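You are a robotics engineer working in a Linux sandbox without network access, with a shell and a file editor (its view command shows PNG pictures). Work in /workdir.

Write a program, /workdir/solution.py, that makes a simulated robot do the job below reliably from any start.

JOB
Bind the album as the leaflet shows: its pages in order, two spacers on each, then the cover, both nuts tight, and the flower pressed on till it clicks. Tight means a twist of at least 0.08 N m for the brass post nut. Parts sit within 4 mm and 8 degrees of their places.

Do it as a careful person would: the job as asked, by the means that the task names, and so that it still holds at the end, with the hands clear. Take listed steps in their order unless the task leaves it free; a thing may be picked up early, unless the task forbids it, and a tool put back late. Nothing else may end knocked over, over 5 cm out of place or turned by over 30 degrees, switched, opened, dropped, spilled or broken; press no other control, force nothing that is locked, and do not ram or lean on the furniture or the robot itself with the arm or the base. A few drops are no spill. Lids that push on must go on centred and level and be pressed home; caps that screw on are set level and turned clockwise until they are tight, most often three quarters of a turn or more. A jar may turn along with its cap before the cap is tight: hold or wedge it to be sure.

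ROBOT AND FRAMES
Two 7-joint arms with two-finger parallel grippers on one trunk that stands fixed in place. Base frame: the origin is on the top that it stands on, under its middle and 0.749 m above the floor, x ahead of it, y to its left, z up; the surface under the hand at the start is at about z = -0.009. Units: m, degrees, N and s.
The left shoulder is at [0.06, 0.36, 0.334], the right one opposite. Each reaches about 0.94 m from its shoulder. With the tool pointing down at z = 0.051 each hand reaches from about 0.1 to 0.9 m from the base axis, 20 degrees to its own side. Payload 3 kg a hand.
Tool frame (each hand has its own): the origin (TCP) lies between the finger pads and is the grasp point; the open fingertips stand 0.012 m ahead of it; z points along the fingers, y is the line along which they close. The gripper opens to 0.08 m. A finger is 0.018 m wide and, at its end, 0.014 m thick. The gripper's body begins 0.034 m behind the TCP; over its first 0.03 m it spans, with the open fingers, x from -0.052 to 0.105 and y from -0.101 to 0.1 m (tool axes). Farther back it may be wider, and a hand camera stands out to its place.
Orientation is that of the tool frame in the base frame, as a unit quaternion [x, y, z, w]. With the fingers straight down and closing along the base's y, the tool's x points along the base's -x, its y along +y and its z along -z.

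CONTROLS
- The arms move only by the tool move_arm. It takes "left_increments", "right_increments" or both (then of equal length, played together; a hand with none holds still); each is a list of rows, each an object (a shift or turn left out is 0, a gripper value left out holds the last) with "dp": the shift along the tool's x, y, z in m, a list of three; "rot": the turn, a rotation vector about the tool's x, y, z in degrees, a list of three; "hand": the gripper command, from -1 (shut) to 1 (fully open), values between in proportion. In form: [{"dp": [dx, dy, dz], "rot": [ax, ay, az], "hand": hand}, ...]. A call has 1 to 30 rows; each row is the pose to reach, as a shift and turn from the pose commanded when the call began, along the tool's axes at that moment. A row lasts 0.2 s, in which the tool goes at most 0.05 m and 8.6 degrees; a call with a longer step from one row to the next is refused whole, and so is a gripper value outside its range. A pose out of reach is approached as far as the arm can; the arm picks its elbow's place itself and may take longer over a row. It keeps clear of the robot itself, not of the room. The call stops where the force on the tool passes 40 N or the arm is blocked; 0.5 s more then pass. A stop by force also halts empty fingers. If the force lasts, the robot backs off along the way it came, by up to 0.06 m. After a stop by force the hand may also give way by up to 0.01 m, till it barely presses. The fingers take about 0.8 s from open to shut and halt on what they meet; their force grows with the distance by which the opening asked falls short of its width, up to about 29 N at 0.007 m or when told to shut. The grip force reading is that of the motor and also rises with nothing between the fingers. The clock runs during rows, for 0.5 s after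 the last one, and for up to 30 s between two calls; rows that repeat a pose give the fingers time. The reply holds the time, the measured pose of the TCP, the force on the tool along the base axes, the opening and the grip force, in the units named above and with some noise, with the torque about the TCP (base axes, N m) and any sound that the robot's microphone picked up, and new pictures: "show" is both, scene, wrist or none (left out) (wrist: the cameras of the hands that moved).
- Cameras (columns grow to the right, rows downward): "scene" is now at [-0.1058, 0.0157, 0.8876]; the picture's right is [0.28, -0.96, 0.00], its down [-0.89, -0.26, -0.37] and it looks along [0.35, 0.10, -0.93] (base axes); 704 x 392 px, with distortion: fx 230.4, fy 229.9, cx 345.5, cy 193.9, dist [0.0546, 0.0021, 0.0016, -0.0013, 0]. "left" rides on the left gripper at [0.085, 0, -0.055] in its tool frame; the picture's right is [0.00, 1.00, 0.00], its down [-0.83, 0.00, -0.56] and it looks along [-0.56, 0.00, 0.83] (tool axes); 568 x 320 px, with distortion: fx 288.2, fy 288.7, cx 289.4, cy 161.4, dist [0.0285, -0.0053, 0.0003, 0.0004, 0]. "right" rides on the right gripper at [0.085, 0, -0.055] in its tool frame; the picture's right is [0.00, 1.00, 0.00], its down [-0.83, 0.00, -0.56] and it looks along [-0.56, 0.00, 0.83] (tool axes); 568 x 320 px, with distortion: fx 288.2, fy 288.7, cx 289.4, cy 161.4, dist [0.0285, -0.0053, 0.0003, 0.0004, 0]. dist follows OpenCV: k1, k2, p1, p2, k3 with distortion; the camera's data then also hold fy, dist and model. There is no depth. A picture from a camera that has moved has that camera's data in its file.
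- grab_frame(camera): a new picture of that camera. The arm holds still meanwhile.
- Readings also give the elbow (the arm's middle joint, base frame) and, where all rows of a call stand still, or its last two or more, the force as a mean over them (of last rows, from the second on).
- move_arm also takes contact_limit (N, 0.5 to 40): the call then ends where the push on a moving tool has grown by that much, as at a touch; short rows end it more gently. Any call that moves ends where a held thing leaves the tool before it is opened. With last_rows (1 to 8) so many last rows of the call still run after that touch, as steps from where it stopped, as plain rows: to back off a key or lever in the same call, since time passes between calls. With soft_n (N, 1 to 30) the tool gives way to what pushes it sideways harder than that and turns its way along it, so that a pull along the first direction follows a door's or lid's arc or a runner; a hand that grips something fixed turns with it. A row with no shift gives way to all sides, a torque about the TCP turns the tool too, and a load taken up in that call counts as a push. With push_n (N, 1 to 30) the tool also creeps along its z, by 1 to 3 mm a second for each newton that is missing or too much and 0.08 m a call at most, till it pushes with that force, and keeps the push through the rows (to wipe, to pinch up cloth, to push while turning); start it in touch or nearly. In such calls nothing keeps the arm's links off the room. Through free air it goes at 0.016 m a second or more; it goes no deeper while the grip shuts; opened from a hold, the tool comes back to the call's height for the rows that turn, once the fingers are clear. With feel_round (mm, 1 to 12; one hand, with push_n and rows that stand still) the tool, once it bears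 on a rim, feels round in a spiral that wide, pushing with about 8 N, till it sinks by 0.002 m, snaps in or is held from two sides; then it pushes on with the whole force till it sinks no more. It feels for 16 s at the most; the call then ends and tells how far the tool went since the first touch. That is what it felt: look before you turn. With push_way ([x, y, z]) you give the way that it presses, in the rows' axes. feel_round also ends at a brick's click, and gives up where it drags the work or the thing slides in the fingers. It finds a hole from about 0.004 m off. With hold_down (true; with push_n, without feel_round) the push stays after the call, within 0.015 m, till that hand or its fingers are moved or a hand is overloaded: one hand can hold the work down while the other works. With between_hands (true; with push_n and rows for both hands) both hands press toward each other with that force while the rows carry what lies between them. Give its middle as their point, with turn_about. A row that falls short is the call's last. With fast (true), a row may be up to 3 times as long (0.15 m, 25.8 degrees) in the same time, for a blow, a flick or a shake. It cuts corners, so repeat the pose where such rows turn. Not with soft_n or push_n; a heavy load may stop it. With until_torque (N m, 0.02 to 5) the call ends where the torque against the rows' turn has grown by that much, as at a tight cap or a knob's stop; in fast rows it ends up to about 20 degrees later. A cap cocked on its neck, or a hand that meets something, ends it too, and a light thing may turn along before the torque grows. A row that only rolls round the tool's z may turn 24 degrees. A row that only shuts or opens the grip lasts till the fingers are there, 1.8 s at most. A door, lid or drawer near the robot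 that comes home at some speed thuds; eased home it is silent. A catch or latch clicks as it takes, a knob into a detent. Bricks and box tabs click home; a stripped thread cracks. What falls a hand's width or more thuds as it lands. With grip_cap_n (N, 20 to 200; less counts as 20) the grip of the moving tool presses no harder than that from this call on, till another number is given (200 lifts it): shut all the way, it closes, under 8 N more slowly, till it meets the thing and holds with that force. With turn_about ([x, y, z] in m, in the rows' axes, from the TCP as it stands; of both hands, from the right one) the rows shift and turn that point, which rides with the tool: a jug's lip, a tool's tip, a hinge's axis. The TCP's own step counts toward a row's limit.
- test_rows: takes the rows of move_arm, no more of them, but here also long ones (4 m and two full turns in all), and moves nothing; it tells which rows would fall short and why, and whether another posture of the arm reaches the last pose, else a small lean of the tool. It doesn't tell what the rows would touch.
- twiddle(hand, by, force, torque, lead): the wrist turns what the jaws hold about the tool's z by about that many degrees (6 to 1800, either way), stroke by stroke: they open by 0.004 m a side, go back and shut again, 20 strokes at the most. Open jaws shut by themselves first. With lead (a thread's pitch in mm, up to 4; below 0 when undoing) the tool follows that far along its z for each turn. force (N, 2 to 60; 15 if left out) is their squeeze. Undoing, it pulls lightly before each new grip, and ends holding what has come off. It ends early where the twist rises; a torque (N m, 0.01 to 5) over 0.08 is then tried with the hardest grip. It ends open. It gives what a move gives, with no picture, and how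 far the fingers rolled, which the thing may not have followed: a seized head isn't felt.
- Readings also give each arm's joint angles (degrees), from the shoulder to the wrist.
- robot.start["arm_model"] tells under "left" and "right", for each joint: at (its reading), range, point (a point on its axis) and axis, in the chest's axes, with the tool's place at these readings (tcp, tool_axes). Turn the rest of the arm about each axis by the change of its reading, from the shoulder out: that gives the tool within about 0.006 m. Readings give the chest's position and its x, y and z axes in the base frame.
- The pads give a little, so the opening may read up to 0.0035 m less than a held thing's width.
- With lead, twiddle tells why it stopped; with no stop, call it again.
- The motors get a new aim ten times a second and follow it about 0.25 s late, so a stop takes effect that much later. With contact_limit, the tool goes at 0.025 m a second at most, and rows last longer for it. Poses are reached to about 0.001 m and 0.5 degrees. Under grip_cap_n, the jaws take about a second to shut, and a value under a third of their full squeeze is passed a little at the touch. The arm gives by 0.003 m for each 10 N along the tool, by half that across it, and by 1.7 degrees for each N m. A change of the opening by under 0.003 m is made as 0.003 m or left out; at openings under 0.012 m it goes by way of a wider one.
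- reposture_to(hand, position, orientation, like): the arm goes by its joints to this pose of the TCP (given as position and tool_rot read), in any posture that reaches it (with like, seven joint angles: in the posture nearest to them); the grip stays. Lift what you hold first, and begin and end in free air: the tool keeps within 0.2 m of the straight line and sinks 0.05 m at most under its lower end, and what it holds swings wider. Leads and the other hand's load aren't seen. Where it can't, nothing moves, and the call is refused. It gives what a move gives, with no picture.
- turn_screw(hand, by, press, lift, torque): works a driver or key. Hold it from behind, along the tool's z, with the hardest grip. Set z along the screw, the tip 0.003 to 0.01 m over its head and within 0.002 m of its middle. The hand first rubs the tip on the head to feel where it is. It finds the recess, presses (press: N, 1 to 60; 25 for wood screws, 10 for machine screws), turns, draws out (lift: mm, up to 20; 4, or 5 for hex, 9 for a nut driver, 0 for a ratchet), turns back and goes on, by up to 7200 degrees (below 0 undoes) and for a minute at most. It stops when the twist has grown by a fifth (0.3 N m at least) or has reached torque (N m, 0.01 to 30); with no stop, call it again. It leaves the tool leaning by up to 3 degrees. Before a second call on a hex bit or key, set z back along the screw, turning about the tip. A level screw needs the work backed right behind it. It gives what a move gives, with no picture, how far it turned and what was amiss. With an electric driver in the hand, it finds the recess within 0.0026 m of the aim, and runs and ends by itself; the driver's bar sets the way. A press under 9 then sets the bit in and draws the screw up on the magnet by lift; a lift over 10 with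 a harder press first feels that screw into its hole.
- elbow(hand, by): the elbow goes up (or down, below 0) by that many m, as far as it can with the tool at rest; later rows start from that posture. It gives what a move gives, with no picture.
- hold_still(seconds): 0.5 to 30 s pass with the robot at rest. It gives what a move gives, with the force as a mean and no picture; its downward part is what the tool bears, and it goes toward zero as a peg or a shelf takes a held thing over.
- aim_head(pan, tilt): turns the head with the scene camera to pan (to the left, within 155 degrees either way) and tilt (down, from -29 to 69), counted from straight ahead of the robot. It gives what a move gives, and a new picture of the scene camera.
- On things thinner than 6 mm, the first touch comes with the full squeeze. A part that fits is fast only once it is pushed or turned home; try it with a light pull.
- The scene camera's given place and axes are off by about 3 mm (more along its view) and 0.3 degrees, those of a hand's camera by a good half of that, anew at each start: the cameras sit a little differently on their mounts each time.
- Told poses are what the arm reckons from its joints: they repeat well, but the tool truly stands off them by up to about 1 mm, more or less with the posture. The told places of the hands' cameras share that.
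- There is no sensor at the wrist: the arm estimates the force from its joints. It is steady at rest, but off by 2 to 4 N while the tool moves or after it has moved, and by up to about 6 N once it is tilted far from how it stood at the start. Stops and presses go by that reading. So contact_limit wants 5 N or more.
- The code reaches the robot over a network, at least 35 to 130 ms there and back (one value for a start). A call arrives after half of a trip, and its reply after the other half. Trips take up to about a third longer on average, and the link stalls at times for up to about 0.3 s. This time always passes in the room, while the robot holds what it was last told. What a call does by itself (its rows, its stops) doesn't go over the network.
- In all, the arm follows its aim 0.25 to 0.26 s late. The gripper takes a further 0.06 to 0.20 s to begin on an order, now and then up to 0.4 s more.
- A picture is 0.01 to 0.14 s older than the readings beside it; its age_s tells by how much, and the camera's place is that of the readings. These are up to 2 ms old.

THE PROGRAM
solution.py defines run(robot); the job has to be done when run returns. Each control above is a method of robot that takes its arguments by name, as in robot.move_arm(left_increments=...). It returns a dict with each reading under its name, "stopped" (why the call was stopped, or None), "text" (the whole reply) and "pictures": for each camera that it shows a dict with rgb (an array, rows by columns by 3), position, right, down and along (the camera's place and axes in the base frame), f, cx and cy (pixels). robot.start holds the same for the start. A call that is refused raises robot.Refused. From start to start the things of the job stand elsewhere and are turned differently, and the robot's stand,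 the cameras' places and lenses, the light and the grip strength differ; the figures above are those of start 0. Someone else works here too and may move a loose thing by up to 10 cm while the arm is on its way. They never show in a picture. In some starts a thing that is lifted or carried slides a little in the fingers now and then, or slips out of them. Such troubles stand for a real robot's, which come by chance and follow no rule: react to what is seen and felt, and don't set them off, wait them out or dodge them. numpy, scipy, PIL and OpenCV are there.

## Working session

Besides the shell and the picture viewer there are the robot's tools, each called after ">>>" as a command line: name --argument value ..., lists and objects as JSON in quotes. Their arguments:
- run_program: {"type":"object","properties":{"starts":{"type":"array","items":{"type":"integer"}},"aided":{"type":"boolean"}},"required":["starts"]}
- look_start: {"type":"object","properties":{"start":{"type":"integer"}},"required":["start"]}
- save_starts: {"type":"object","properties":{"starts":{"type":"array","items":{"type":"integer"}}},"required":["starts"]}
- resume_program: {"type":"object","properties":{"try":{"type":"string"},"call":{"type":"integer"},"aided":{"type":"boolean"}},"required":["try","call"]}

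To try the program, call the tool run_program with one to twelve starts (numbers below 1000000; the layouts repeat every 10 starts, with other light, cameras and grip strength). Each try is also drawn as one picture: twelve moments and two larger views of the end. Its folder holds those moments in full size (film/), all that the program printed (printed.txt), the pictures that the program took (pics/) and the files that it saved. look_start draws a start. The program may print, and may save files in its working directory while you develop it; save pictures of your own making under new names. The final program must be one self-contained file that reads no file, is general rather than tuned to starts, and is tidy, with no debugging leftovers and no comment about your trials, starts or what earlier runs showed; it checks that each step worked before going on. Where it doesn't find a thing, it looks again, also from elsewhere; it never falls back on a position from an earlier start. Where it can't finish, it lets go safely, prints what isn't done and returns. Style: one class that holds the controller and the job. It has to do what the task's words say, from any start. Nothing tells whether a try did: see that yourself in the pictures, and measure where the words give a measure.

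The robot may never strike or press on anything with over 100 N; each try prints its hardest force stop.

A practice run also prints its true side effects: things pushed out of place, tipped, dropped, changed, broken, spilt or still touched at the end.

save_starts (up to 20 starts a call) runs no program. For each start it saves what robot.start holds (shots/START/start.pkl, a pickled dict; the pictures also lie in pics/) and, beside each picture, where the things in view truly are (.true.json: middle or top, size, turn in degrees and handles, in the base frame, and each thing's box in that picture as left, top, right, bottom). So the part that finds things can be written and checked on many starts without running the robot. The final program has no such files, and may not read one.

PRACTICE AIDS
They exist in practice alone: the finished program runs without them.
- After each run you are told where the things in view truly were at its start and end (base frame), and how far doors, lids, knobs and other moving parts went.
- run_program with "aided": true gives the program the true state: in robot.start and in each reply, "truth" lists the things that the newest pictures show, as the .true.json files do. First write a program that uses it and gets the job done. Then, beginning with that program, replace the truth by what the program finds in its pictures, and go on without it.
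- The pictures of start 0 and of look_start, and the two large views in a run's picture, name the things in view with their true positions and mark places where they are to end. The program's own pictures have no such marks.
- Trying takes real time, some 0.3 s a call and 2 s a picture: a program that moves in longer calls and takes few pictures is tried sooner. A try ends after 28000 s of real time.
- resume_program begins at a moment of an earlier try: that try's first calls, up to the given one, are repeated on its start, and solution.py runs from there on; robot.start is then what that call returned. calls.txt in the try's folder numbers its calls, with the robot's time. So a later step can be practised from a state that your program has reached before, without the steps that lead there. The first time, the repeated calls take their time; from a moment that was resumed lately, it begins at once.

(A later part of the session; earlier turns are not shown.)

>>> run_program --starts '[100,101,102,103,104,105,106,107,108,109,112,114]'

```text
start 100: the program ran to its end; ended at 1493 s after 880 calls; force stops 0; side effects: none; picture: runs/031_start100/film.png
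truly, at the start (base frame, m): pink album page middle [0.278, 0.577, 0.004], turned 65.0 degrees; yellow album page middle [0.06, 0.2, 0.004], turned -101.0 degrees; green album page middle [0.327, -0.25, 0.004], turned -69.0 degrees; brown spacer middle [0.467, -0.258, 0.003], turned -125.0 degrees; brown spacer middle [0.278, -0.091, 0.003], turned -110.0 degrees; blue album page middle [0.045, 0.534, 0.004], turned -39.0 degrees; brown spacer middle [0.541, -0.113, 0.003], turned 91.0 degrees; brown spacer middle [0.176, -0.023, 0.003], turned -68.0 degrees; orange album page middle [0.331, 0.295, 0.004], turned 100.0 degrees; brown spacer middle [0.124, -0.103, 0.003], turned -141.0 degrees; brown spacer middle [0.202, -0.288, 0.003], turned 111.0 degrees; teal front cover middle [0.367, -0.029, 0.005], turned 85.0 degrees; brass post nut middle [0.225, -0.165, 0.005], turned 142.0 degrees; brass post nut middle [0.224, -0.049, 0.005], turned -3.0 degrees; white flower middle [0.246, 0.01, 0.004], turned 154.0 degrees; album leaflet middle [0.516, 0.221, 0.132], turned -82.0 degrees
truly, at the end (base frame, m): pink album page middle [0.256, 0.134, 0.013], turned -84.0 degrees; yellow album page middle [0.256, 0.134, 0.023], turned -83.0 degrees; green album page middle [0.256, 0.135, 0.033], turned -84.0 degrees; blue album page middle [0.256, 0.134, 0.044], turned -84.0 degrees; orange album page middle [0.256, 0.135, 0.054], turned -84.0 degrees; teal front cover middle [0.257, 0.135, 0.064], turned -83.0 degrees; brass post nut middle [0.224, 0.183, 0.069], turned 20.0 degrees; brass post nut middle [0.276, 0.188, 0.069], turned -157.0 degrees; white flower middle [0.242, 0.093, 0.067], turned -24.0 degrees; white glazed frame middle [0.333, -0.574, 0.005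], turned -83.0 degrees; teal shadow case middle [0.361, -0.83, 0.03], turned -84.0 degrees; oak ink caddy middle [0.067, 0.863, 0.01], turned -84.0 degrees
Trouble with the green page: the green is no longer where it was
The album is bound.

start 101: the program ran to its end; ended at 1493 s after 946 calls; force stops 0; side effects: none; picture: runs/031_start101/film.png
truly, at the start (base frame, m): pink album page middle [0.557, 0.224, 0.001], turned 154.0 degrees; yellow album page middle [0.369, 0.123, 0.001], turned -73.0 degrees; green album page middle [0.463, -0.444, 0.001], turned 105.0 degrees; brown spacer middle [0.493, -0.331, -0.001], turned -4.0 degrees; blue album page middle [0.282, 0.328, 0.001], turned -62.0 degrees; orange album page middle [0.2, -0.021, 0.001], turned -2.0 degrees; teal front cover middle [0.371, -0.266, 0.001], turned -116.0 degrees; brass post nut middle [0.242, -0.31, 0.001], turned 106.0 degrees; brass post nut middle [0.165, -0.1, 0.001], turned -136.0 degrees; white flower middle [0.272, -0.464, 0.0], turned -106.0 degrees; album leaflet middle [0.582, -0.094, 0.128], turned -97.0 degrees; teal back board middle [0.343, -0.066, 0.033], turned -94.0 degrees
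truly, at the end (base frame, m): pink album page middle [0.342, -0.065, 0.009], turned -94.0 degrees; brown spacer middle [0.321, -0.012, 0.04], turned 162.0 degrees; yellow album page middle [0.343, -0.066, 0.019], turned -95.0 degrees; brown spacer middle [0.321, -0.012, 0.03], turned -108.0 degrees; green album page middle [0.343, -0.066, 0.03], turned -94.0 degrees; blue album page middle [0.343, -0.065, 0.04], turned -94.0 degrees; orange album page middle [0.343, -0.066, 0.05], turned -94.0 degrees; brown spacer middle [0.373, -0.016, 0.04], turned -45.0 degrees; teal front cover middle [0.343, -0.065, 0.06], turned -94.0 degrees; brass post nut middle [0.32, -0.012, 0.065], turned -27.0 degrees; brass post nut middle [0.372, -0.016, 0.065], turned -109.0 degrees; white flower middle [0.321, -0.104, 0.063], turned -32.0 degrees; brass corner cap middle [0.275, -0.621, 0.001], turned -94.0 degrees; brass corner cap middle [0.33, -0.625, 0.001], turned -94.0 degrees; white glazed frame middle [0.295, -0.777, 0.001], turned -93.0 degrees; brass corner cap middle [0.385, -0.628, 0.001], turned -94.0 degrees
Trouble with the near spacer on the yellow page: the spacer has slid in the fing
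Trouble with the far nut: the nut has slid in the fingers
The album is bound.

start 102: the program ran to its end; ended at 1700 s after 977 calls; force stops 0; side effects: none; picture: runs/031_start102/film.png
truly, at the start (base frame, m): pink album page middle [0.419, 0.423, 0.0], turned -133.0 degrees; brown spacer middle [0.43, 0.162, -0.002], turned -176.0 degrees; brown spacer middle [0.427, -0.118, -0.002], turned -143.0 degrees; yellow album page middle [0.252, 0.336, 0.0], turned 9.0 degrees; brown spacer middle [0.279, 0.036, -0.002], turned 86.0 degrees; brown spacer middle [0.246, -0.062, -0.002], turned 82.0 degrees; green album page middle [0.351, -0.273, 0.0], turned 141.0 degrees; brown spacer middle [0.134, 0.038, -0.002], turned -64.0 degrees; brown spacer middle [0.258, -0.157, -0.002], turned 113.0 degrees; blue album page middle [0.256, 0.47, 0.0], turned 90.0 degrees; brown spacer middle [0.166, 0.077, -0.002], turned -111.0 degrees; brown spacer middle [0.226, -0.028, -0.002], turned -66.0 degrees; orange album page middle [0.11, 0.179, 0.0], turned -126.0 degrees; brown spacer middle [0.463, -0.166, -0.002], turned 27.0 degrees; teal front cover middle [0.372, -0.012, 0.0], turned -83.0 degrees; brass post nut middle [0.338, -0.129, 0.0], turned 97.0 degrees
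truly, at the end (base frame, m): pink album page middle [0.318, 0.169, 0.008], turned -89.0 degrees; yellow album page middle [0.32, 0.169, 0.018], turned -88.0 degrees; green album page middle [0.319, 0.169, 0.029], turned -88.0 degrees; blue album page middle [0.321, 0.169, 0.039], turned -87.0 degrees; orange album page middle [0.32, 0.17, 0.049], turned -87.0 degrees; teal front cover middle [0.321, 0.17, 0.059], turned -87.0 degrees; brass post nut middle [0.344, 0.222, 0.064], turned -49.0 degrees; brass post nut middle [0.292, 0.221, 0.064], turned 169.0 degrees; white flower middle [0.303, 0.129, 0.062], turned -151.0 degrees; teal shadow case middle [0.343, -0.8, 0.025], turned -89.0 degrees; white glazed frame middle [0.337, -0.542, 0.0], turned -88.0 degrees
Trouble with the near nut: no nut is within reach
Trouble with the near nut: no nut is within reach
Trouble with the near nut: no nut is within reach
Trouble with the near nut: no nut is within reach
Trouble with the near nut: no nut is within reach
Trouble with the near nut: no nut is within reach
The album is bound.

start 103: the program ran to its end; ended at 1515 s after 832 calls; force stops 0; side effects: none; picture: runs/031_start103/film.png
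truly, at the start (base frame, m): pink album page middle [0.495, 0.648, 0.005], turned 13.0 degrees; brown spacer middle [0.381, 0.362, 0.004], turned -61.0 degrees; brown spacer middle [0.148, 0.255, 0.004], turned 115.0 degrees; yellow album page middle [0.239, 0.438, 0.005], turned 19.0 degrees; brown spacer middle [0.091, 0.117, 0.004], turned 53.0 degrees; green album page middle [0.401, -0.19, 0.005], turned 13.0 degrees; brown spacer middle [0.259, -0.106, 0.004], turned -160.0 degrees; blue album page middle [0.303, 0.666, 0.005], turned 18.0 degrees; brown spacer middle [0.193, 0.248, 0.004], turned -106.0 degrees; brown spacer middle [0.294, -0.13, 0.004], turned 29.0 degrees; orange album page middle [0.445, 0.448, 0.005], turned -93.0 degrees; brown spacer middle [0.227, -0.062, 0.004], turned 66.0 degrees; brown spacer middle [0.438, 0.163, 0.004], turned -104.0 degrees; teal front cover middle [0.354, 0.063, 0.005], turned 61.0 degrees; brass post nut middle [0.209, -0.126, 0.005], turned 34.0 degrees; brass post nut middle [0.257, -0.171, 0.005], turned 96.0 degrees
truly, at the end (base frame, m): pink album page middle [0.341, 0.249, 0.014], turned -96.0 degrees; yellow album page middle [0.342, 0.249, 0.024], turned -96.0 degrees; green album page middle [0.342, 0.249, 0.034], turned -96.0 degrees; blue album page middle [0.342, 0.249, 0.044], turned -96.0 degrees; orange album page middle [0.342, 0.249, 0.054], turned -95.0 degrees; teal front cover middle [0.342, 0.249, 0.064], turned -95.0 degrees; brass post nut middle [0.321, 0.303, 0.069], turned -144.0 degrees; brass post nut middle [0.372, 0.298, 0.069], turned 95.0 degrees; white flower middle [0.319, 0.211, 0.067], turned 24.0 degrees; teal shadow case middle [0.232, -0.715, 0.03], turned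 -96.0 degrees; shadow box leaflet middle [0.475, -0.743, 0.132], turned -96.0 degrees; white glazed frame middle [0.261, -0.459, 0.006], turned -95.0 degrees
The album is bound.

start 104: the program ran to its end; ended at 1416 s after 826 calls; force stops 0; side effects: none; picture: runs/031_start104/film.png
truly, at the start (base frame, m): pink album page middle [0.521, 0.648, -0.002], turned -137.0 degrees; green album page middle [0.537, -0.149, -0.002], turned 161.0 degrees; orange album page middle [0.341, 0.494, -0.002], turned -88.0 degrees; teal front cover middle [0.392, 0.031, -0.001], turned -81.0 degrees; brass post nut middle [0.136, -0.179, -0.001], turned 79.0 degrees; brass post nut middle [0.184, 0.302, -0.001], turned 5.0 degrees; white flower middle [0.34, -0.249, -0.002], turned 49.0 degrees; album leaflet middle [0.612, 0.297, 0.126], turned -87.0 degrees; teal back board middle [0.351, 0.243, 0.03], turned -90.0 degrees
truly, at the end (base frame, m): pink album page middle [0.351, 0.243, 0.007], turned -91.0 degrees; yellow album page middle [0.352, 0.244, 0.017], turned -90.0 degrees; green album page middle [0.352, 0.244, 0.027], turned -90.0 degrees; blue album page middle [0.352, 0.244, 0.037], turned -90.0 degrees; orange album page middle [0.352, 0.244, 0.047], turned -90.0 degrees; teal front cover middle [0.352, 0.244, 0.058], turned -89.0 degrees; brass post nut middle [0.377, 0.295, 0.063], turned 105.0 degrees; brass post nut middle [0.325, 0.295, 0.063], turned 124.0 degrees; white flower middle [0.332, 0.203, 0.06], turned 30.0 degrees; teal shadow case middle [0.353, -0.727, 0.023], turned -90.0 degrees; white glazed frame middle [0.353, -0.469, -0.001], turned -89.0 degrees
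Trouble with the far spacer on the pink page: the spacer is no longer where it w
The album is bound.

start 105: the program ran to its end; ended at 1433 s after 835 calls; force stops 1, the hardest at 40 N; side effects: none; picture: runs/031_start105/film.png
truly, at the start (base frame, m): pink album page middle [0.451, 0.35, 0.003], turned 75.0 degrees; brown spacer middle [0.461, -0.023, 0.002], turned 10.0 degrees; yellow album page middle [0.284, 0.134, 0.003], turned -85.0 degrees; green album page middle [0.434, -0.38, 0.003], turned 105.0 degrees; blue album page middle [0.261, 0.414, 0.003], turned 33.0 degrees; orange album page middle [0.419, 0.132, 0.003], turned -92.0 degrees; brown spacer middle [0.435, -0.202, 0.002], turned -30.0 degrees; teal front cover middle [0.203, -0.01, 0.003], turned 1.0 degrees; brass post nut middle [0.373, -0.277, 0.003], turned 84.0 degrees; white flower middle [0.391, -0.23, 0.002], turned -155.0 degrees; album leaflet middle [0.599, -0.077, 0.13], turned -91.0 degrees; teal back board middle [0.347, -0.047, 0.035], turned -91.0 degrees
truly, at the end (base frame, m): pink album page middle [0.347, -0.047, 0.012], turned -91.0 degrees; brown spacer middle [0.322, 0.004, 0.043], turned -63.0 degrees; yellow album page middle [0.347, -0.047, 0.022], turned -91.0 degrees; brown spacer middle [0.374, 0.005, 0.033], turned -150.0 degrees; green album page middle [0.348, -0.047, 0.032], turned -91.0 degrees; brown spacer middle [0.322, 0.005, 0.033], turned -131.0 degrees; blue album page middle [0.347, -0.047, 0.042], turned -90.0 degrees; orange album page middle [0.347, -0.047, 0.052], turned -90.0 degrees; brown spacer middle [0.322, 0.005, 0.023], turned -160.0 degrees; teal front cover middle [0.348, -0.048, 0.063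], turned -90.0 degrees; brass post nut middle [0.374, 0.005, 0.067], turned 139.0 degrees; brass post nut middle [0.322, 0.005, 0.067], turned 3.0 degrees; white flower middle [0.328, -0.088, 0.065], turned 30.0 degrees; brass corner cap middle [0.257, -0.604, 0.003], turned -91.0 degrees; brass corner cap middle [0.312, -0.604, 0.003], turned -91.0 degrees; white glazed frame middle [0.34, -0.759, 0.004], turned -90.0 degrees
Trouble with the far spacer on the blue page: the spacer is no longer where it w
The album is bound.

start 106: the program ran to its end; ended at 1939 s after 1216 calls; force stops 0; side effects: none; picture: runs/031_start106/film.png
truly, at the start (base frame, m): pink album page middle [0.414, 0.601, 0.004], turned -153.0 degrees; brown spacer middle [0.384, 0.331, 0.002], turned -46.0 degrees; green album page middle [0.421, -0.052, 0.004], turned 177.0 degrees; brown spacer middle [0.447, 0.43, 0.002], turned 45.0 degrees; orange album page middle [0.207, 0.606, 0.004], turned 3.0 degrees; teal front cover middle [0.429, 0.228, 0.004], turned -87.0 degrees; brass post nut middle [0.162, 0.004, 0.004], turned 67.0 degrees; brass post nut middle [0.561, 0.127, 0.004], turned 37.0 degrees; white flower middle [0.392, 0.094, 0.003], turned 15.0 degrees; album leaflet middle [0.601, 0.463, 0.131], turned -92.0 degrees; teal back board middle [0.366, 0.434, 0.036], turned -92.0 degrees; brass corner cap middle [0.432, -0.126, 0.004], turned -92.0 degrees; brass corner cap middle [0.377, -0.125, 0.004], turned -92.0 degrees; brass corner cap middle [0.322, -0.123, 0.004], turned -92.0 degrees; brass corner cap middle [0.267, -0.122, 0.004], turned -92.0 degrees
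truly, at the end (base frame, m): pink album page middle [0.366, 0.434, 0.012], turned -91.0 degrees; brown spacer middle [0.129, 0.289, 0.002], turned -100.0 degrees; yellow album page middle [0.366, 0.433, 0.022], turned -92.0 degrees; green album page middle [0.366, 0.433, 0.033], turned -92.0 degrees; blue album page middle [0.366, 0.433, 0.043], turned -91.0 degrees; orange album page middle [0.367, 0.433, 0.053], turned -91.0 degrees; brown spacer middle [0.392, 0.484, 0.054], turned 26.0 degrees; teal front cover middle [0.429, 0.228, 0.004], turned -87.0 degrees; brass post nut middle [0.162, 0.004, 0.004], turned 67.0 degrees; brass post nut middle [0.561, 0.127, 0.004], turned 37.0 degrees; white flower middle [0.392, 0.094, 0.003], turned 15.0 degrees; long white divider middle [0.23, -0.783, 0.012], turned -92.0 degrees; short pink divider middle [0.264, -0.784, 0.012], turned -92.0 degrees; divider holder middle [0.281, -0.784, 0.004], turned -92.0 degrees; teal shadow case middle [0.341, -0.536, 0.029], turned -92.0 degrees
Trouble with the yellow page: the yellow is no longer where it was
Trouble with the near spacer on the orange page: the fingers did not get the spa
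Trouble with the near spacer on the orange page: the fingers did not get the spa
Trouble with the near spacer on the orange page: the fingers did not get the spa
Trouble with the near spacer on the orange page: the fingers did not get the spa
Trouble with the near spacer on the orange page: no spacer is within reach
Trouble with the near spacer on the orange page: no spacer is within reach
Trouble with the near spacer on the orange page: no spacer is within reach
Trouble with the near spacer on the orange page: no spacer is within reach
Trouble with the near spacer on the orange page: no spacer is within reach
Trouble with the near spacer on the orange page: no spacer is within reach
Not done: the near spacer on the orange page, the cover, the far nut, the near n

start 107: the program ran to its end; ended at 1275 s after 747 calls; force stops 0; side effects: none; picture: runs/031_start107/film.png
truly, at the start (base frame, m): pink album page middle [0.447, 0.544, 0.003], turned -55.0 degrees; yellow album page middle [0.24, 0.326, 0.003], turned -170.0 degrees; green album page middle [0.412, -0.256, 0.003], turned -158.0 degrees; orange album page middle [0.185, 0.151, 0.003], turned 105.0 degrees; teal front cover middle [0.371, -0.011, 0.003], turned -95.0 degrees; brass post nut middle [0.274, -0.038, 0.003], turned -18.0 degrees; brass post nut middle [0.255, -0.101, 0.003], turned -100.0 degrees; white flower middle [0.182, 0.047, 0.002], turned 36.0 degrees; album leaflet middle [0.591, 0.193, 0.13], turned -84.0 degrees; teal back board middle [0.325, 0.149, 0.035], turned -87.0 degrees
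truly, at the end (base frame, m): pink album page middle [0.327, 0.15, 0.012], turned -85.0 degrees; yellow album page middle [0.327, 0.15, 0.022], turned -86.0 degrees; green album page middle [0.327, 0.15, 0.032], turned -86.0 degrees; blue album page middle [0.326, 0.15, 0.042], turned -87.0 degrees; orange album page middle [0.326, 0.15, 0.052], turned -86.0 degrees; brown spacer middle [0.297, 0.2, 0.033], turned 60.0 degrees; teal front cover middle [0.327, 0.15, 0.063], turned -86.0 degrees; brass post nut middle [0.349, 0.203, 0.068], turned 60.0 degrees; brass post nut middle [0.297, 0.2, 0.068], turned -75.0 degrees; white flower middle [0.309, 0.108, 0.065], turned 152.0 degrees; white glazed frame middle [0.368, -0.561, 0.004], turned -86.0 degrees; teal shadow case middle [0.383, -0.819, 0.028], turned -87.0 degrees
The album is bound.

start 108: the program ran to its end; ended at 1455 s after 837 calls; force stops 1, the hardest at 40 N; side effects: none; picture: runs/031_start108/film.png
truly, at the start (base frame, m): pink album page middle [0.482, 0.176, -0.001], turned 55.0 degrees; yellow album page middle [0.072, -0.156, -0.001], turned 3.0 degrees; brown spacer middle [0.482, -0.16, -0.002], turned -119.0 degrees; green album page middle [0.383, -0.48, -0.001], turned 155.0 degrees; blue album page middle [0.259, 0.082, -0.001], turned 1.0 degrees; orange album page middle [0.279, 0.288, -0.001], turned 153.0 degrees; brown spacer middle [0.49, -0.209, -0.002], turned 86.0 degrees; teal front cover middle [0.36, -0.328, -0.001], turned -9.0 degrees; white flower middle [0.393, -0.624, -0.002], turned -59.0 degrees; album leaflet middle [0.615, -0.165, 0.126], turned -88.0 degrees; teal back board middle [0.342, -0.152, 0.031], turned -88.0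 degrees
truly, at the end (base frame, m): pink album page middle [0.342, -0.152, 0.008], turned -88.0 degrees; yellow album page middle [0.343, -0.152, 0.018], turned -89.0 degrees; green album page middle [0.343, -0.152, 0.028], turned -88.0 degrees; blue album page middle [0.343, -0.152, 0.038], turned -88.0 degrees; orange album page middle [0.343, -0.152, 0.048], turned -88.0 degrees; teal front cover middle [0.343, -0.152, 0.059], turned -87.0 degrees; brass post nut middle [0.367, -0.099, 0.064], turned -55.0 degrees; brass post nut middle [0.315, -0.101, 0.064], turned 176.0 degrees; white flower middle [0.326, -0.193, 0.061], turned -148.0 degrees; ink caddy leaflet middle [0.417, 0.821, 0.126], turned -88.0 degrees; brass corner cap middle [0.277, -0.713, -0.001], turned -88.0 degrees; brass corner cap middle [0.332, -0.711, -0.001], turned -88.0 degrees; brass corner cap middle [0.387, -0.709, -0.001], turned -88.0 degrees; brass corner cap middle [0.442, -0.707, -0.001], turned -88.0 degrees; white glazed frame middle [0.367, -0.864, 0.0], turned -87.0 degrees
The album is bound.

start 109: the program ran to its end; ended at 1581 s after 926 calls; force stops 1, the hardest at 40 N; side effects: none; picture: runs/031_start109/film.png
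truly, at the start (base frame, m): pink album page middle [0.487, 0.185, -0.003], turned -21.0 degrees; yellow album page middle [0.13, -0.061, -0.003], turned 1.0 degrees; green album page middle [0.549, -0.513, -0.003], turned 72.0 degrees; blue album page middle [0.199, 0.12, -0.003], turned -169.0 degrees; orange album page middle [0.368, 0.017, -0.003], turned 73.0 degrees; teal front cover middle [0.392, -0.357, -0.002], turned -88.0 degrees; brass post nut middle [0.276, -0.351, -0.002], turned 29.0 degrees; brass post nut middle [0.505, -0.379, -0.002], turned -111.0 degrees; album leaflet middle [0.567, -0.116, 0.125], turned -89.0 degrees; teal back board middle [0.323, -0.176, 0.03], turned -86.0 degrees; brass corner cap middle [0.439, -0.727, -0.002], turned -86.0 degrees
truly, at the end (base frame, m): pink album page middle [0.323, -0.176, 0.006], turned -87.0 degrees; yellow album page middle [0.323, -0.176, 0.016], turned -86.0 degrees; green album page middle [0.323, -0.176, 0.026], turned -86.0 degrees; blue album page middle [0.323, -0.176, 0.037], turned -86.0 degrees; orange album page middle [0.322, -0.176, 0.047], turned -86.0 degrees; teal front cover middle [0.324, -0.176, 0.057], turned -85.0 degrees; brass post nut middle [0.293, -0.126, 0.062], turned -59.0 degrees; brass post nut middle [0.345, -0.122, 0.062], turned -80.0 degrees; white flower middle [0.307, -0.217, 0.06], turned 33.0 degrees; ink caddy leaflet middle [0.367, 0.799, 0.125], turned -86.0 degrees; brass corner cap middle [0.274, -0.738, -0.002], turned -86.0 degrees; brass corner cap middle [0.329, -0.735, -0.002], turned -86.0 degrees; brass corner cap middle [0.384, -0.731, -0.002], turned -86.0 degrees; brass corner cap middle [0.439, -0.727, -0.002], turned -86.0 degrees
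Trouble with the pink page: the pink slipped out of the fingers
Trouble with the near spacer on the yellow page: the fingers did not get the spa
The album is bound.

start 112: the program ran to its end; ended at 2104 s after 1162 calls; force stops 0; side effects: none; picture: runs/031_start112/film.png
truly, at the start (base frame, m): pink album page middle [0.419, 0.423, -0.004], turned -133.0 degrees; yellow album page middle [0.252, 0.336, -0.004], turned 9.0 degrees; brown spacer middle [0.246, -0.062, -0.005], turned 82.0 degrees; green album page middle [0.351, -0.273, -0.004], turned 141.0 degrees; brown spacer middle [0.134, 0.038, -0.005], turned -64.0 degrees; blue album page middle [0.256, 0.47, -0.004], turned 90.0 degrees; brown spacer middle [0.166, 0.077, -0.005], turned -111.0 degrees; brown spacer middle [0.226, -0.028, -0.005], turned -66.0 degrees; orange album page middle [0.11, 0.179, -0.004], turned -126.0 degrees; teal front cover middle [0.372, -0.012, -0.004], turned -83.0 degrees; brass post nut middle [0.338, -0.129, -0.004], turned 97.0 degrees; brass post nut middle [0.222, -0.208, -0.004], turned 45.0 degrees; white flower middle [0.225, -0.267, -0.005], turned -166.0 degrees; album leaflet middle [0.565, 0.097, 0.123], turned -87.0 degrees; teal back board middle [0.318, 0.17, 0.028], turned -89.0 degrees
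truly, at the end (base frame, m): pink album page middle [0.319, 0.171, 0.005], turned -89.0 degrees; yellow album page middle [0.319, 0.171, 0.015], turned -88.0 degrees; green album page middle [0.319, 0.17, 0.025], turned -89.0 degrees; blue album page middle [0.32, 0.171, 0.035], turned -88.0 degrees; orange album page middle [0.32, 0.171, 0.045], turned -87.0 degrees; teal front cover middle [0.321, 0.171, 0.056], turned -87.0 degrees; brass post nut middle [0.343, 0.223, 0.06], turned -47.0 degrees; brass post nut middle [0.291, 0.222, 0.06], turned -68.0 degrees; white flower middle [0.302, 0.13, 0.058], turned -148.0 degrees; teal shadow case middle [0.343, -0.8, 0.021], turned -89.0 degrees; white glazed frame middle [0.337, -0.542, -0.003], turned -88.0 degrees
Trouble with the far spacer on the pink page: the spacer slipped out of the fing
Trouble with the near spacer on the pink page: the spacer is no longer where it 
Trouble with the green page: the green slipped out of the fingers
Trouble with the blue page: the blue slipped out of the fingers
Trouble with the near nut: the nut slipped out of the fingers
The album is bound.

start 114: the program ran to its end; ended at 1726 s after 1023 calls; force stops 0; side effects: none; picture: runs/031_start114/film.png
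truly, at the start (base frame, m): pink album page middle [0.521, 0.648, 0.0], turned -137.0 degrees; brown spacer middle [0.376, 0.374, -0.002], turned 11.0 degrees; yellow album page middle [0.201, 0.418, 0.0], turned -133.0 degrees; green album page middle [0.537, -0.149, 0.0], turned 161.0 degrees; brown spacer middle [0.325, 0.335, -0.002], turned -78.0 degrees; orange album page middle [0.341, 0.494, 0.0], turned -88.0 degrees; teal front cover middle [0.392, 0.031, 0.0], turned -81.0 degrees; brass post nut middle [0.136, -0.179, 0.0], turned 79.0 degrees; brass post nut middle [0.184, 0.302, 0.0], turned 5.0 degrees; white flower middle [0.34, -0.249, -0.001], turned 49.0 degrees; album leaflet middle [0.612, 0.297, 0.127], turned -87.0 degrees; teal back board middle [0.351, 0.243, 0.032], turned -90.0 degrees
truly, at the end (base frame, m): pink album page middle [0.35, 0.243, 0.008], turned -90.0 degrees; yellow album page middle [0.351, 0.243, 0.018], turned -90.0 degrees; green album page middle [0.352, 0.243, 0.029], turned -89.0 degrees; blue album page middle [0.351, 0.243, 0.039], turned -90.0 degrees; orange album page middle [0.351, 0.243, 0.049], turned -90.0 degrees; teal front cover middle [0.351, 0.244, 0.059], turned -89.0 degrees; brass post nut middle [0.377, 0.295, 0.064], turned 80.0 degrees; brass post nut middle [0.325, 0.295, 0.064], turned -120.0 degrees; white flower middle [0.332, 0.204, 0.062], turned 31.0 degrees; teal shadow case middle [0.353, -0.727, 0.025], turned -90.0 degrees; white glazed frame middle [0.353, -0.469, 0.0], turned -89.0 degrees
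Trouble with the pink page: the pink is no longer where it was
Trouble with the near nut: the fingers met something above the nut
Trouble with the near nut: no nut is within reach
Trouble with the near nut: no nut is within reach
Trouble with the near nut: no nut is within reach
The album is bound.
```

```bash
cd /workdir && grep -nE "^(PRINT|PICK|ADD|SURVEY cpu|FEEL)|    thing spacer" runs/031_start106/log.txt | awk -F: '$1>1100' | cut -c1-150 | head -60
```

```text
1127:SURVEY cpu 17.0 table -0.0010999999999999988 board [366.24 432.93  -1.1  -91.61   0.     0.  ] {'left': array([0.268, 0.211, 3.198, 0.969, 1.003,
1131:    thing spacer [126.68 287.72  -1.1    0.     0.     0.  ] 1.00
1133:PICK left spacer turn 0 lean 57 [126.68 287.72  -1.1  330.     0.     0.  ] cost 4.63 [call 711 t 1055.0 cpu 213]
1156:PRINT Trouble with the near spacer on the orange page: the fingers did not get the spacer
1157:ADD spacer [-52. -26.  52.] [call 731 t 1097.7 cpu 213]
1158:FEEL_FOR_SPACER [call 731 t 1097.7 cpu 213]
1241:SURVEY cpu 24.6 table -0.0010999999999999988 board [366.24 432.93  -1.1  -91.61   0.     0.  ] {'left': array([0.224, 0.219, 3.19 , 0.97 , 1.004,
1246:    thing spacer [127.56 287.02  -1.1    0.     0.     0.  ] 0.94
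1247:PICK left spacer turn 0 lean 57 [127.56 287.02  -1.1  315.     0.     0.  ] cost 4.04 [call 812 t 1217.0 cpu 250]
1268:PRINT Trouble with the near spacer on the orange page: the fingers did not get the spacer
1269:ADD spacer [-52. -26.  52.] [call 830 t 1265.0 cpu 250]
1306:SURVEY cpu 23.3 table -0.0010999999999999988 board [366.24 432.93  -1.1  -91.61   0.     0.  ] {'left': array([0.211, 0.204, 3.198, 0.97 , 1.004,
1311:    thing spacer [127.43 287.31  -1.1    0.     0.     0.  ] 0.88
1312:PICK left spacer turn 0 lean 57 [127.43 287.31  -1.1  315.     0.     0.  ] cost 4.15 [call 865 t 1308.5 cpu 276]
1336:PRINT Trouble with the near spacer on the orange page: the fingers did not get the spacer
1337:ADD spacer [-52. -26.  52.] [call 886 t 1358.6 cpu 276]
1379:SURVEY cpu 23.1 table -0.0010999999999999988 board [366.24 432.93  -1.1  -91.61   0.     0.  ] {'left': array([0.538, 0.296, 3.094, 0.971, 1.004,
1384:    thing spacer [125.2  288.45  -1.1    0.     0.     0.  ] 0.67
1385:PRINT Trouble with the near spacer on the orange page: no spacer is within reach
1386:ADD spacer [-52. -26.  52.] [call 926 t 1407.6 cpu 302]
1387:FEEL_FOR_SPACER [call 926 t 1407.6 cpu 302]
1474:SURVEY cpu 18.9 table -0.0010999999999999988 board [366.24 432.93  -1.1  -91.61   0.     0.  ] {'left': array([0.59 , 0.266, 3.094, 0.972, 1.004,
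1479:    thing spacer [125.9  287.98  -1.1    0.     0.     0.  ] 0.67
1480:PRINT Trouble with the near spacer on the orange page: no spacer is within reach
1481:ADD spacer [-52. -26.  52.] [call 1011 t 1551.3 cpu 330]
1522:SURVEY cpu 25.4 table -0.0010999999999999988 board [366.24 432.93  -1.1  -91.61   0.     0.  ] {'left': array([0.535, 0.235, 3.12 , 0.97 , 1.003,
1528:PRINT Trouble with the near spacer on the orange page: no spacer is within reach
1529:ADD spacer [-52. -26.  52.] [call 1050 t 1619.5 cpu 356]
1567:SURVEY cpu 24.3 table -0.0010999999999999988 board [366.24 432.93  -1.1  -91.61   0.     0.  ] {'left': array([0.562, 0.212, 3.121, 0.97 , 1.003,
1573:PRINT Trouble with the near spacer on the orange page: no spacer is within reach
1574:ADD spacer [-52. -26.  52.] [call 1086 t 1692.8 cpu 381]
1575:FEEL_FOR_SPACER [call 1086 t 1692.8 cpu 381]
1670:SURVEY cpu 24.6 table -0.0010999999999999988 board [366.24 432.93  -1.1  -91.61   0.     0.  ] {'left': array([0.419, 0.262, 3.189, 0.969, 1.002,
1674:    thing spacer [710.95 671.95  -1.1    0.     0.     0.  ] 0.85
1676:PRINT Trouble with the near spacer on the orange page: no spacer is within reach
1677:ADD spacer [-52. -26.  52.] [call 1179 t 1867.2 cpu 416]
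1716:SURVEY cpu 21.6 table -0.0010999999999999988 board [366.24 432.93  -1.1  -91.61   0.     0.  ] {'left': array([0.384, 0.243, 3.221, 0.969, 1.002,
1721:    thing spacer [710.82 671.95  -1.1    0.     0.     0.  ] 0.85
1722:PRINT Trouble with the near spacer on the orange page: no spacer is within reach
1723:PRINT Not done: the near spacer on the orange page, the cover, the far nut, the near nut, the flower
```

```bash
cd /workdir && for r in 102 114; do echo == $r; grep -E "thing (.* )?nut" runs/031_start$r/log.txt | head -2;  awk '/ADD nut/{f=1} f' runs/031_start$r/log.txt | grep -E "^(PRINT|PICK|ADD|SURVEY cpu|FEEL|TIP)|    thing" | cut -c1-130 | head -50; done
```

```text
== 102
    thing nut [ 338.49 -130.37   -6.85    0.      0.      0.  ] 1.00
    thing nut [ 221.04 -208.52   -5.8     0.      0.      0.  ] 0.65
ADD nut [-52.  26.  63.] [call 604 t 908.9 cpu 111]
PICK right nut turn 0 lean 0 [ 338.49 -130.37   -5.8    30.      0.      0.  ] cost 0.00 [call 604 t 908.9 cpu 112]
ADD nut [-52. -26.  63.] [call 647 t 1075.9 cpu 113]
PRINT Trouble with the near nut: no nut is within reach
ADD nut [-52. -26.  63.] [call 647 t 1075.9 cpu 113]
SURVEY cpu 12.3 table -0.005799999999999998 board [318.54 169.83  -5.8  -89.04   0.     0.  ] {'left': array([ 0.422,  0.02 , -0.3
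    thing flower [ 225.1  -268.05   -5.8   -15.21    0.      0.  ] 1.00
PRINT Trouble with the near nut: no nut is within reach
ADD nut [-52. -26.  63.] [call 680 t 1121.1 cpu 126]
SURVEY cpu 12.4 table -0.005799999999999998 board [318.54 169.83  -5.8  -89.04   0.     0.  ] {'left': array([ 0.436,  0.03 , -0.4
    thing flower [ 224.96 -267.85   -5.8   -16.18    0.      0.  ] 1.00
PRINT Trouble with the near nut: no nut is within reach
ADD nut [-52. -26.  63.] [call 713 t 1170.4 cpu 139]
SURVEY cpu 12.8 table -0.005799999999999998 board [318.54 169.83  -5.8  -89.04   0.     0.  ] {'left': array([ 0.428,  0.028, -0.4
    thing flower [ 225.16 -267.91   -5.8   -15.8     0.      0.  ] 1.00
PRINT Trouble with the near nut: no nut is within reach
ADD nut [-52. -26.  63.] [call 747 t 1221.9 cpu 152]
SURVEY cpu 11.3 table -0.005799999999999998 board [318.54 169.83  -5.8  -89.04   0.     0.  ] {'left': array([ 0.403,  0.003, -0.3
    thing flower [ 224.94 -267.39   -5.8   -16.42    0.      0.  ] 1.00
PRINT Trouble with the near nut: no nut is within reach
ADD nut [-52. -26.  63.] [call 786 t 1289.2 cpu 164]
SURVEY cpu 10.9 table -0.005799999999999998 board [318.54 169.83  -5.8  -89.04   0.     0.  ] {'left': array([ 0.412,  0.004, -0.3
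    thing flower [ 224.99 -267.32   -5.8   -15.65    0.      0.  ] 1.00
PRINT Trouble with the near nut: no nut is within reach
ADD nut [-52. -26.  63.] [call 822 t 1342.9 cpu 175]
SURVEY cpu 12.9 table -0.005799999999999998 board [318.54 169.83  -5.8  -89.04   0.     0.  ] {'left': array([ 0.411,  0.026, -0.4
    thing flower [ 225.07 -266.91   -5.8   -15.32    0.      0.  ] 1.00
    thing nut [ 221.04 -208.52   -5.8     0.      0.      0.  ] 0.65
PICK right nut turn 0 lean 28 [ 221.04 -208.52   -5.8    75.      0.      0.  ] cost 0.50 [call 862 t 1405.4 cpu 192]
PICK right nut turn 0 lean 0 [ 300.   -105.17   -5.8    75.      0.      0.  ] cost 0.00 [call 882 t 1453.2 cpu 193]
ADD flower [ 41. -21.  63.] [call 924 t 1618.8 cpu 194]
PICK left flower turn 0 lean -15 [ 225.07 -266.91   -5.8   224.68    0.      0.  ] cost 0.31 [call 924 t 1618.8 cpu 195]
PICK left flower turn 0 lean 0 [ 250.   -155.17   -5.8   240.      0.      0.  ] cost 0.00 [call 945 t 1658.6 cpu 195]
PRINT The album is bound.
== 114
    thing nut [ 135.63 -179.21   -3.48    0.      0.      0.  ] 0.99
    thing nut [183.33 301.74  -3.48   0.     0.     0.  ] 0.99
ADD nut [-52.  26.  63.] [call 673 t 984.5 cpu 191]
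PICK left nut turn 0 lean -15 [ 135.62 -179.11   -5.3   255.      0.      0.  ] cost 0.35 [call 673 t 984.5 cpu 194]
PICK left nut turn 0 lean 0 [ 150.   -156.09   -5.3   270.      0.      0.  ] cost 0.00 [call 691 t 1013.8 cpu 195]
ADD nut [-52. -26.  63.] [call 732 t 1186.8 cpu 196]
PICK right nut turn 0 lean -25 [182.88 301.45  -5.26 120.     0.     0.  ] cost 1.11 [call 732 t 1186.8 cpu 199]
PRINT Trouble with the near nut: the fingers met something above the nut
ADD nut [-52. -26.  63.] [call 757 t 1217.7 cpu 199]
SURVEY cpu 11.6 table -0.005260307589690068 board [351.05 243.91  -5.26 -89.43   0.     0.  ] {'left': array([ 2.023, -0.651, -2.3
    thing flower [ 339.11 -248.12   -5.26   18.35    0.      0.  ] 1.00
PRINT Trouble with the near nut: no nut is within reach
ADD nut [-52. -26.  63.] [call 791 t 1259.1 cpu 211]
SURVEY cpu 10.8 table -0.005260307589690068 board [351.05 243.91  -5.26 -89.43   0.     0.  ] {'left': array([ 1.949, -0.639, -2.3
    thing flower [ 339.12 -248.04   -5.26 -283.97    0.      0.  ] 1.00
PRINT Trouble with the near nut: no nut is within reach
ADD nut [-52. -26.  63.] [call 827 t 1311.9 cpu 222]
SURVEY cpu 10.9 table -0.005260307589690068 board [351.05 243.91  -5.26 -89.43   0.     0.  ] {'left': array([ 2.011, -0.632, -2.3
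    thing flower [ 339.05 -248.14   -5.26   16.17    0.      0.  ] 1.00
PRINT Trouble with the near nut: no nut is within reach
ADD nut [-52. -26.  63.] [call 863 t 1363.0 cpu 234]
SURVEY cpu 10.9 table -0.005260307589690068 board [351.05 243.91  -5.26 -89.43   0.     0.  ] {'left': array([ 1.961, -0.634, -2.3
    thing flower [ 338.91 -248.17   -5.26   16.59    0.      0.  ] 1.00
    thing nut [182.9  301.49  -5.26   0.     0.     0.  ] 1.00
PICK left nut turn 0 lean 46 [182.9  301.49  -5.26 285.     0.     0.  ] cost 1.48 [call 897 t 1412.9 cpu 250]
PICK right nut turn 0 lean 0 [175.   168.91  -5.3   45.     0.     0.  ] cost 0.05 [call 915 t 1455.6 cpu 251]
ADD flower [ 41. -21.  63.] [call 962 t 1638.5 cpu 252]
PICK left flower turn 0 lean 0 [ 338.91 -248.17   -5.3    16.59    0.      0.  ] cost 0.00 [call 962 t 1638.5 cpu 252]
PICK right flower turn 0 lean 0 [ 375.   -206.09   -5.3     0.      0.      0.  ] cost 0.00 [call 982 t 1674.2 cpu 253]
PRINT The album is bound.
```

```bash
cd /workdir && W=330 ./lg 031_106 711 731; grep -n "thing spacer \[12[0-9]" runs/031_start106/log.txt | head -3; grep -h "PICK left spacer.*\[1[23][0-9]\.[0-9]* *28" runs/02*_start?6/log.txt
```

```text
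 #711 rep right {} t 1055.0 [ 240.4 -671.1 380.5] F [-1.7, 2.6, -0.7] T 0.05 gap 0.0797 q [-58 -36 -2 145 -1 70 1] 
SURVEY cpu 17.0 table -0.0010999999999999988 board [366.24 432.93 -1.1 -91.61 0. 0. ] {left: array([0.268, 0.211, 3.198, 0.969, 1.003, 1.039]), right: array([ 1.521, 0.254, -1.353, 0.972, 1.001, 1.041])}
 thing cover [427.74 226.01 -1.1 -87.51 0. 0. ] 1.00
 thing flower [390.32 92.51 -1.1 -14.66 0. 0. ] 1.00
 thing nut [558.93 127.04 -1.1 0. 0. 0. ] 1.00
 thing spacer [126.68 287.72 -1.1 0. 0. 0. ] 1.00
 thing nut [159.72 2.39 -1.1 0. 0. 0. ] 0.99
PICK left spacer turn 0 lean 57 [126.68 287.72 -1.1 330. 0. 0. ] cost 4.63 [call 711 t 1055.0 cpu 213]
 #712 rep left {} t 1076.8 [232. 226.6 114. ] F [1.2, -1.8, -0.6] T 0.04 gap 0.0799 q [ 29 9 5 151 3 77 2] 
 #713 left {n: 1, hand: -0.4} t 1077.9 [232.5 227.2 113.8] F [0.6, -1.1, -1.5] T 0.11 gap 0.0259 q [ 29 9 5 150 3 77 2] 
 #714 grab_frame left
 fit spacer [127.52 288.03 -1.1 330. 0. 0. ] d [ 0.84 0.31 -0. 0. 0. 0. ] sup 1.00/1.00 vis 1.00 med 0.88
 #715 left {n: 5, dp: [0.3, -0.0, 121.6]} t 1079.6 [150. 274.1 53.1] F [1.4, -1.4, 0.8] T 0.09 gap 0.0259 q [ 33 14 4 165 5 58 1] TEXT left hand out of reach, approached as far as the arm can: row 5 (row 5: the arm would meet the robots body; short by 0.009 m and 0.0 degrees) 
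 #716 left {n: 1, dp: [-1.1, -0.5, -1.6]} t 1080.4 [151.5 273. 53.3] F [-1.8, 0.3, -1.8] T 0.01 gap 0.0259 q [ 33 14 4 164 5 59 1] 
 #717 left {n: 1, dp: [-4.8, -0.3, 3.0]} t 1081.2 [151.5 273.4 47.1] F [-1.8, -1.0, -1.0] T 0.02 gap 0.0259 q [ 32 16 4 164 6 58 1] 
 #718 grab_frame left
 fit spacer [129.31 288.12 -1.1 330. 0. 0. ] d [1.79 0.09 0. 0. 0. 0. ] sup 1.00/1.00 vis 1.00 med 0.79
 #719 left {cl: 9, n: 9, dp: [-9.6, 1.8, 34.0]} t 1082.2 [149.2 274.2 43.6] F [-0.3, -2.8, -1.2] T -0.07 gap 0.0259 q [ 32 16 4 164 6 57 1] TEXT left hand out of reach, approached as far as the arm can: row 2 (row 2: the arm would meet the robots body; short by 0.003 m and 0.0 degrees) 
 #720 left {n: 1, dp: [-1.0, -0.5, -1.6]} t 1083.0 [150.3 273. 43.5] F [-0.4, -3.1, -0.6] T -0.08 gap 0.0259 q [ 32 17 4 164 6 57 1] 
 #721 left {cl: 9, n: 6, dp: [-19.4, -0.0, 12.0]} t 1084.8 [151.1 272.9 21.1] F [-2.9, -0.3, -0.9] T -0.03 gap 0.0259 q [ 32 22 4 162 5 53 1] 
 #722 left {cl: 7, n: 27, dp: [3.2, 2.3, 25.8]} t 1088.0 [144.9 276.6 18. ] F [-0.4, -1.6, -0.2] T -0.02 gap 0.0259 q [ 32 22 4 163 5 51 1] TEXT left hand out of reach, approached as far as the arm can: row 13 (row 13: the arm would meet the robots body; short by 0.004 m and 0.0 degrees) 
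 #723 left {n: 1, dp: [-1.1, -0.5, -1.6]} t 1088.7 [145.9 275.7 17.8] F [0.1, 1.4, -4.2] T 0.2 gap 0.0259 q [ 32 22 4 163 5 51 1] 
 #724 left {cl: 7, n: 9, dp: [-7.1, -0.2, 4.0]} t 1089.7 [145.8 275.7 17.5] F [-0.6, 0.7, -1.8] T 0.18 gap 0.0259 q [ 32 22 4 163 5 51 1] STOP stopped in row 2 the force on the tool changed by as much as was asked; the commanded pose now lies on the rows line, as far along as the tool got
 #725 left {n: 1, dp: [9.6, 2.5, 14.4]} t 1090.5 [144.6 276.8 17.7] F [0.1, -1.0, -0.8] T 0.09 gap 0.0259 q [ 33 22 4 163 5 51 1] TEXT left hand out of reach, approached as far as the arm can: row 1 (row 1: the arm would meet the robots body; short by 0.015 m and 0.0 degrees) 
 #726 left {n: 1, dp: [-1.1, -0.5, -1.6]} t 1091.2 [145.9 275.7 17.7] F [-0.5, -0.1, 0.2] T 0.12 gap 0.0259 q [ 33 22 4 163 5 51 1] 
 #727 left {n: 1, dp: [-0.2, -0.2, -0.2]} t 1092.0 [145.7 275.8 17.7] F [-0.8, -0.1, 0.1] T 0.11 gap 0.0259 q [ 33 22 4 163 5 52 1] 
 #728 left {n: 1, hand: -1.0} t 1093.2 [145.7 275.8 17.7] F [-1.0, 0.0, -0.3] T 0.12 gap 0.0 q [ 33 22 4 163 5 51 1] 
 #729 left {n: 1, hand: -0.4} t 1094.3 [145.7 275.7 17.7] F [-1.0, 0.1, -0.3] T 0.11 gap 0.0259 q [ 33 22 4 163 5 51 1] 
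 #730 left {n: 4, dp: [16.3, 0.0, -29.9]} t 1095.7 [159.8 267.1 47.7] F [-1.9, 1.4, -2.0] T 0.13 gap 0.0259 q [ 32 16 4 162 5 58 2] 
 #731 left {n: 7, dp: [0.2, 0.3, -120.9]} t 1097.7 [247.8 217.3 113.6] F [0.6, 0.1, -3.2] T 0.06 gap 0.0259 q [ 31 11 3 147 3 78 2] 
PRINT Trouble with the near spacer on the orange page: the fingers did not get the spacer
ADD spacer [-52. -26. 52.] [call 731 t 1097.7 cpu 213]
FEEL_FOR_SPACER [call 731 t 1097.7 cpu 213]
1131:    thing spacer [126.68 287.72  -1.1    0.     0.     0.  ] 1.00
1246:    thing spacer [127.56 287.02  -1.1    0.     0.     0.  ] 0.94
1311:    thing spacer [127.43 287.31  -1.1    0.     0.     0.  ] 0.88
PICK left spacer turn 0 lean 56 [136.75 280.11  -6.11 315.     0.     0.  ] cost 0.73 [call 595 t 931.0 cpu 151]
PICK left spacer turn 0 lean 56 [136.46 280.35  -0.95 315.     0.     0.  ] cost 0.73 [call 622 t 875.8 cpu 120]
```

```bash
cd /workdir && grep -nE "^(PRINT|PICK|ADD|SURVEY cpu|FEEL)" runs/031_start106/log.txt | awk -F: '$1>950 && $1<1130' | cut -c1-150; cat dev/w47.py
```

```text
958:PICK left orange turn 0 lean 0 [206.51 604.23  -1.1    3.32   0.     0.  ] cost 2.49 [call 592 t 896.2 cpu 183]
1002:ADD spacer [-52.  26.  52.] [call 618 t 925.5 cpu 184]
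1003:PICK right spacer turn 0 lean -25 [229.82 321.29  -1.15 120.     0.     0.  ] cost 1.03 [call 618 t 925.5 cpu 189]
1028:PICK left spacer turn 0 lean 0 [325.   132.93  -1.2  315.     0.     0.  ] cost 0.00 [call 638 t 963.2 cpu 191]
1075:ADD spacer [-52. -26.  52.] [call 666 t 998.4 cpu 191]
1076:PICK left spacer turn 0 lean 55 [135.7  277.68  -1.15 315.     0.     0.  ] cost 1.16 [call 666 t 998.4 cpu 193]
1093:PRINT Trouble with the near spacer on the orange page: the fingers did not get the spacer
1094:ADD spacer [-52. -26.  52.] [call 680 t 1017.6 cpu 193]
1127:SURVEY cpu 17.0 table -0.0010999999999999988 board [366.24 432.93  -1.1  -91.61   0.     0.  ] {'left': array([0.268, 0.211, 3.198, 0.969, 1.003,
from w20 import *
for run,call,kind,P in (('029_82',300,'spacer',(.072,-.014)),('029_96',60,'spacer',(.137,.28)),('029_88',60,'nut',(.158,-.4)),('029_84',60,'spacer',(.325,.335)),('029_84',60,'yellow',(.2,.418)),('029_75',200,'spacer',(.168,-.406)),('029_73',60,'flower',(.149,-.251))):
    d=AlbumBinder(R); vars(d).update(state(run,call+60)); d.joints=lambda h:PARKED
    t=min([t for t in d.things if t.kind==kind],key=lambda t:length(t.pose[:2]-P)); out=[]
    for lean,ahead in STANCES[5:10]:
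        turns=(0,) if kind in ROUND else range(0,360,GRIPS[kind][1])
        ws=d.ways_to_take(kind,t.pose,[make_hold(h,kind,tu,lean,ahead) for h in HANDS for tu in turns])
        if ws:
            w=min(ws,key=lambda w:w.cost); q=w.joints[None]; p,a=tool_for(w.hold,w.pose)
            for x in np.linspace(d.hover_over(p,a),p,4): q=follow(w.hold.hand,q,x,a)
            out.append(f"{lean}/{ahead*1000:.0f}:{w.hold.hand[0]}{w.cost:.2f}{(d.spare_room(w.hold.hand,q,d.solids())[0,[0,2]]*1000).round().astype(int)}")
    print(run,kind,mm(t.pose)[:2].round(),*out)
```

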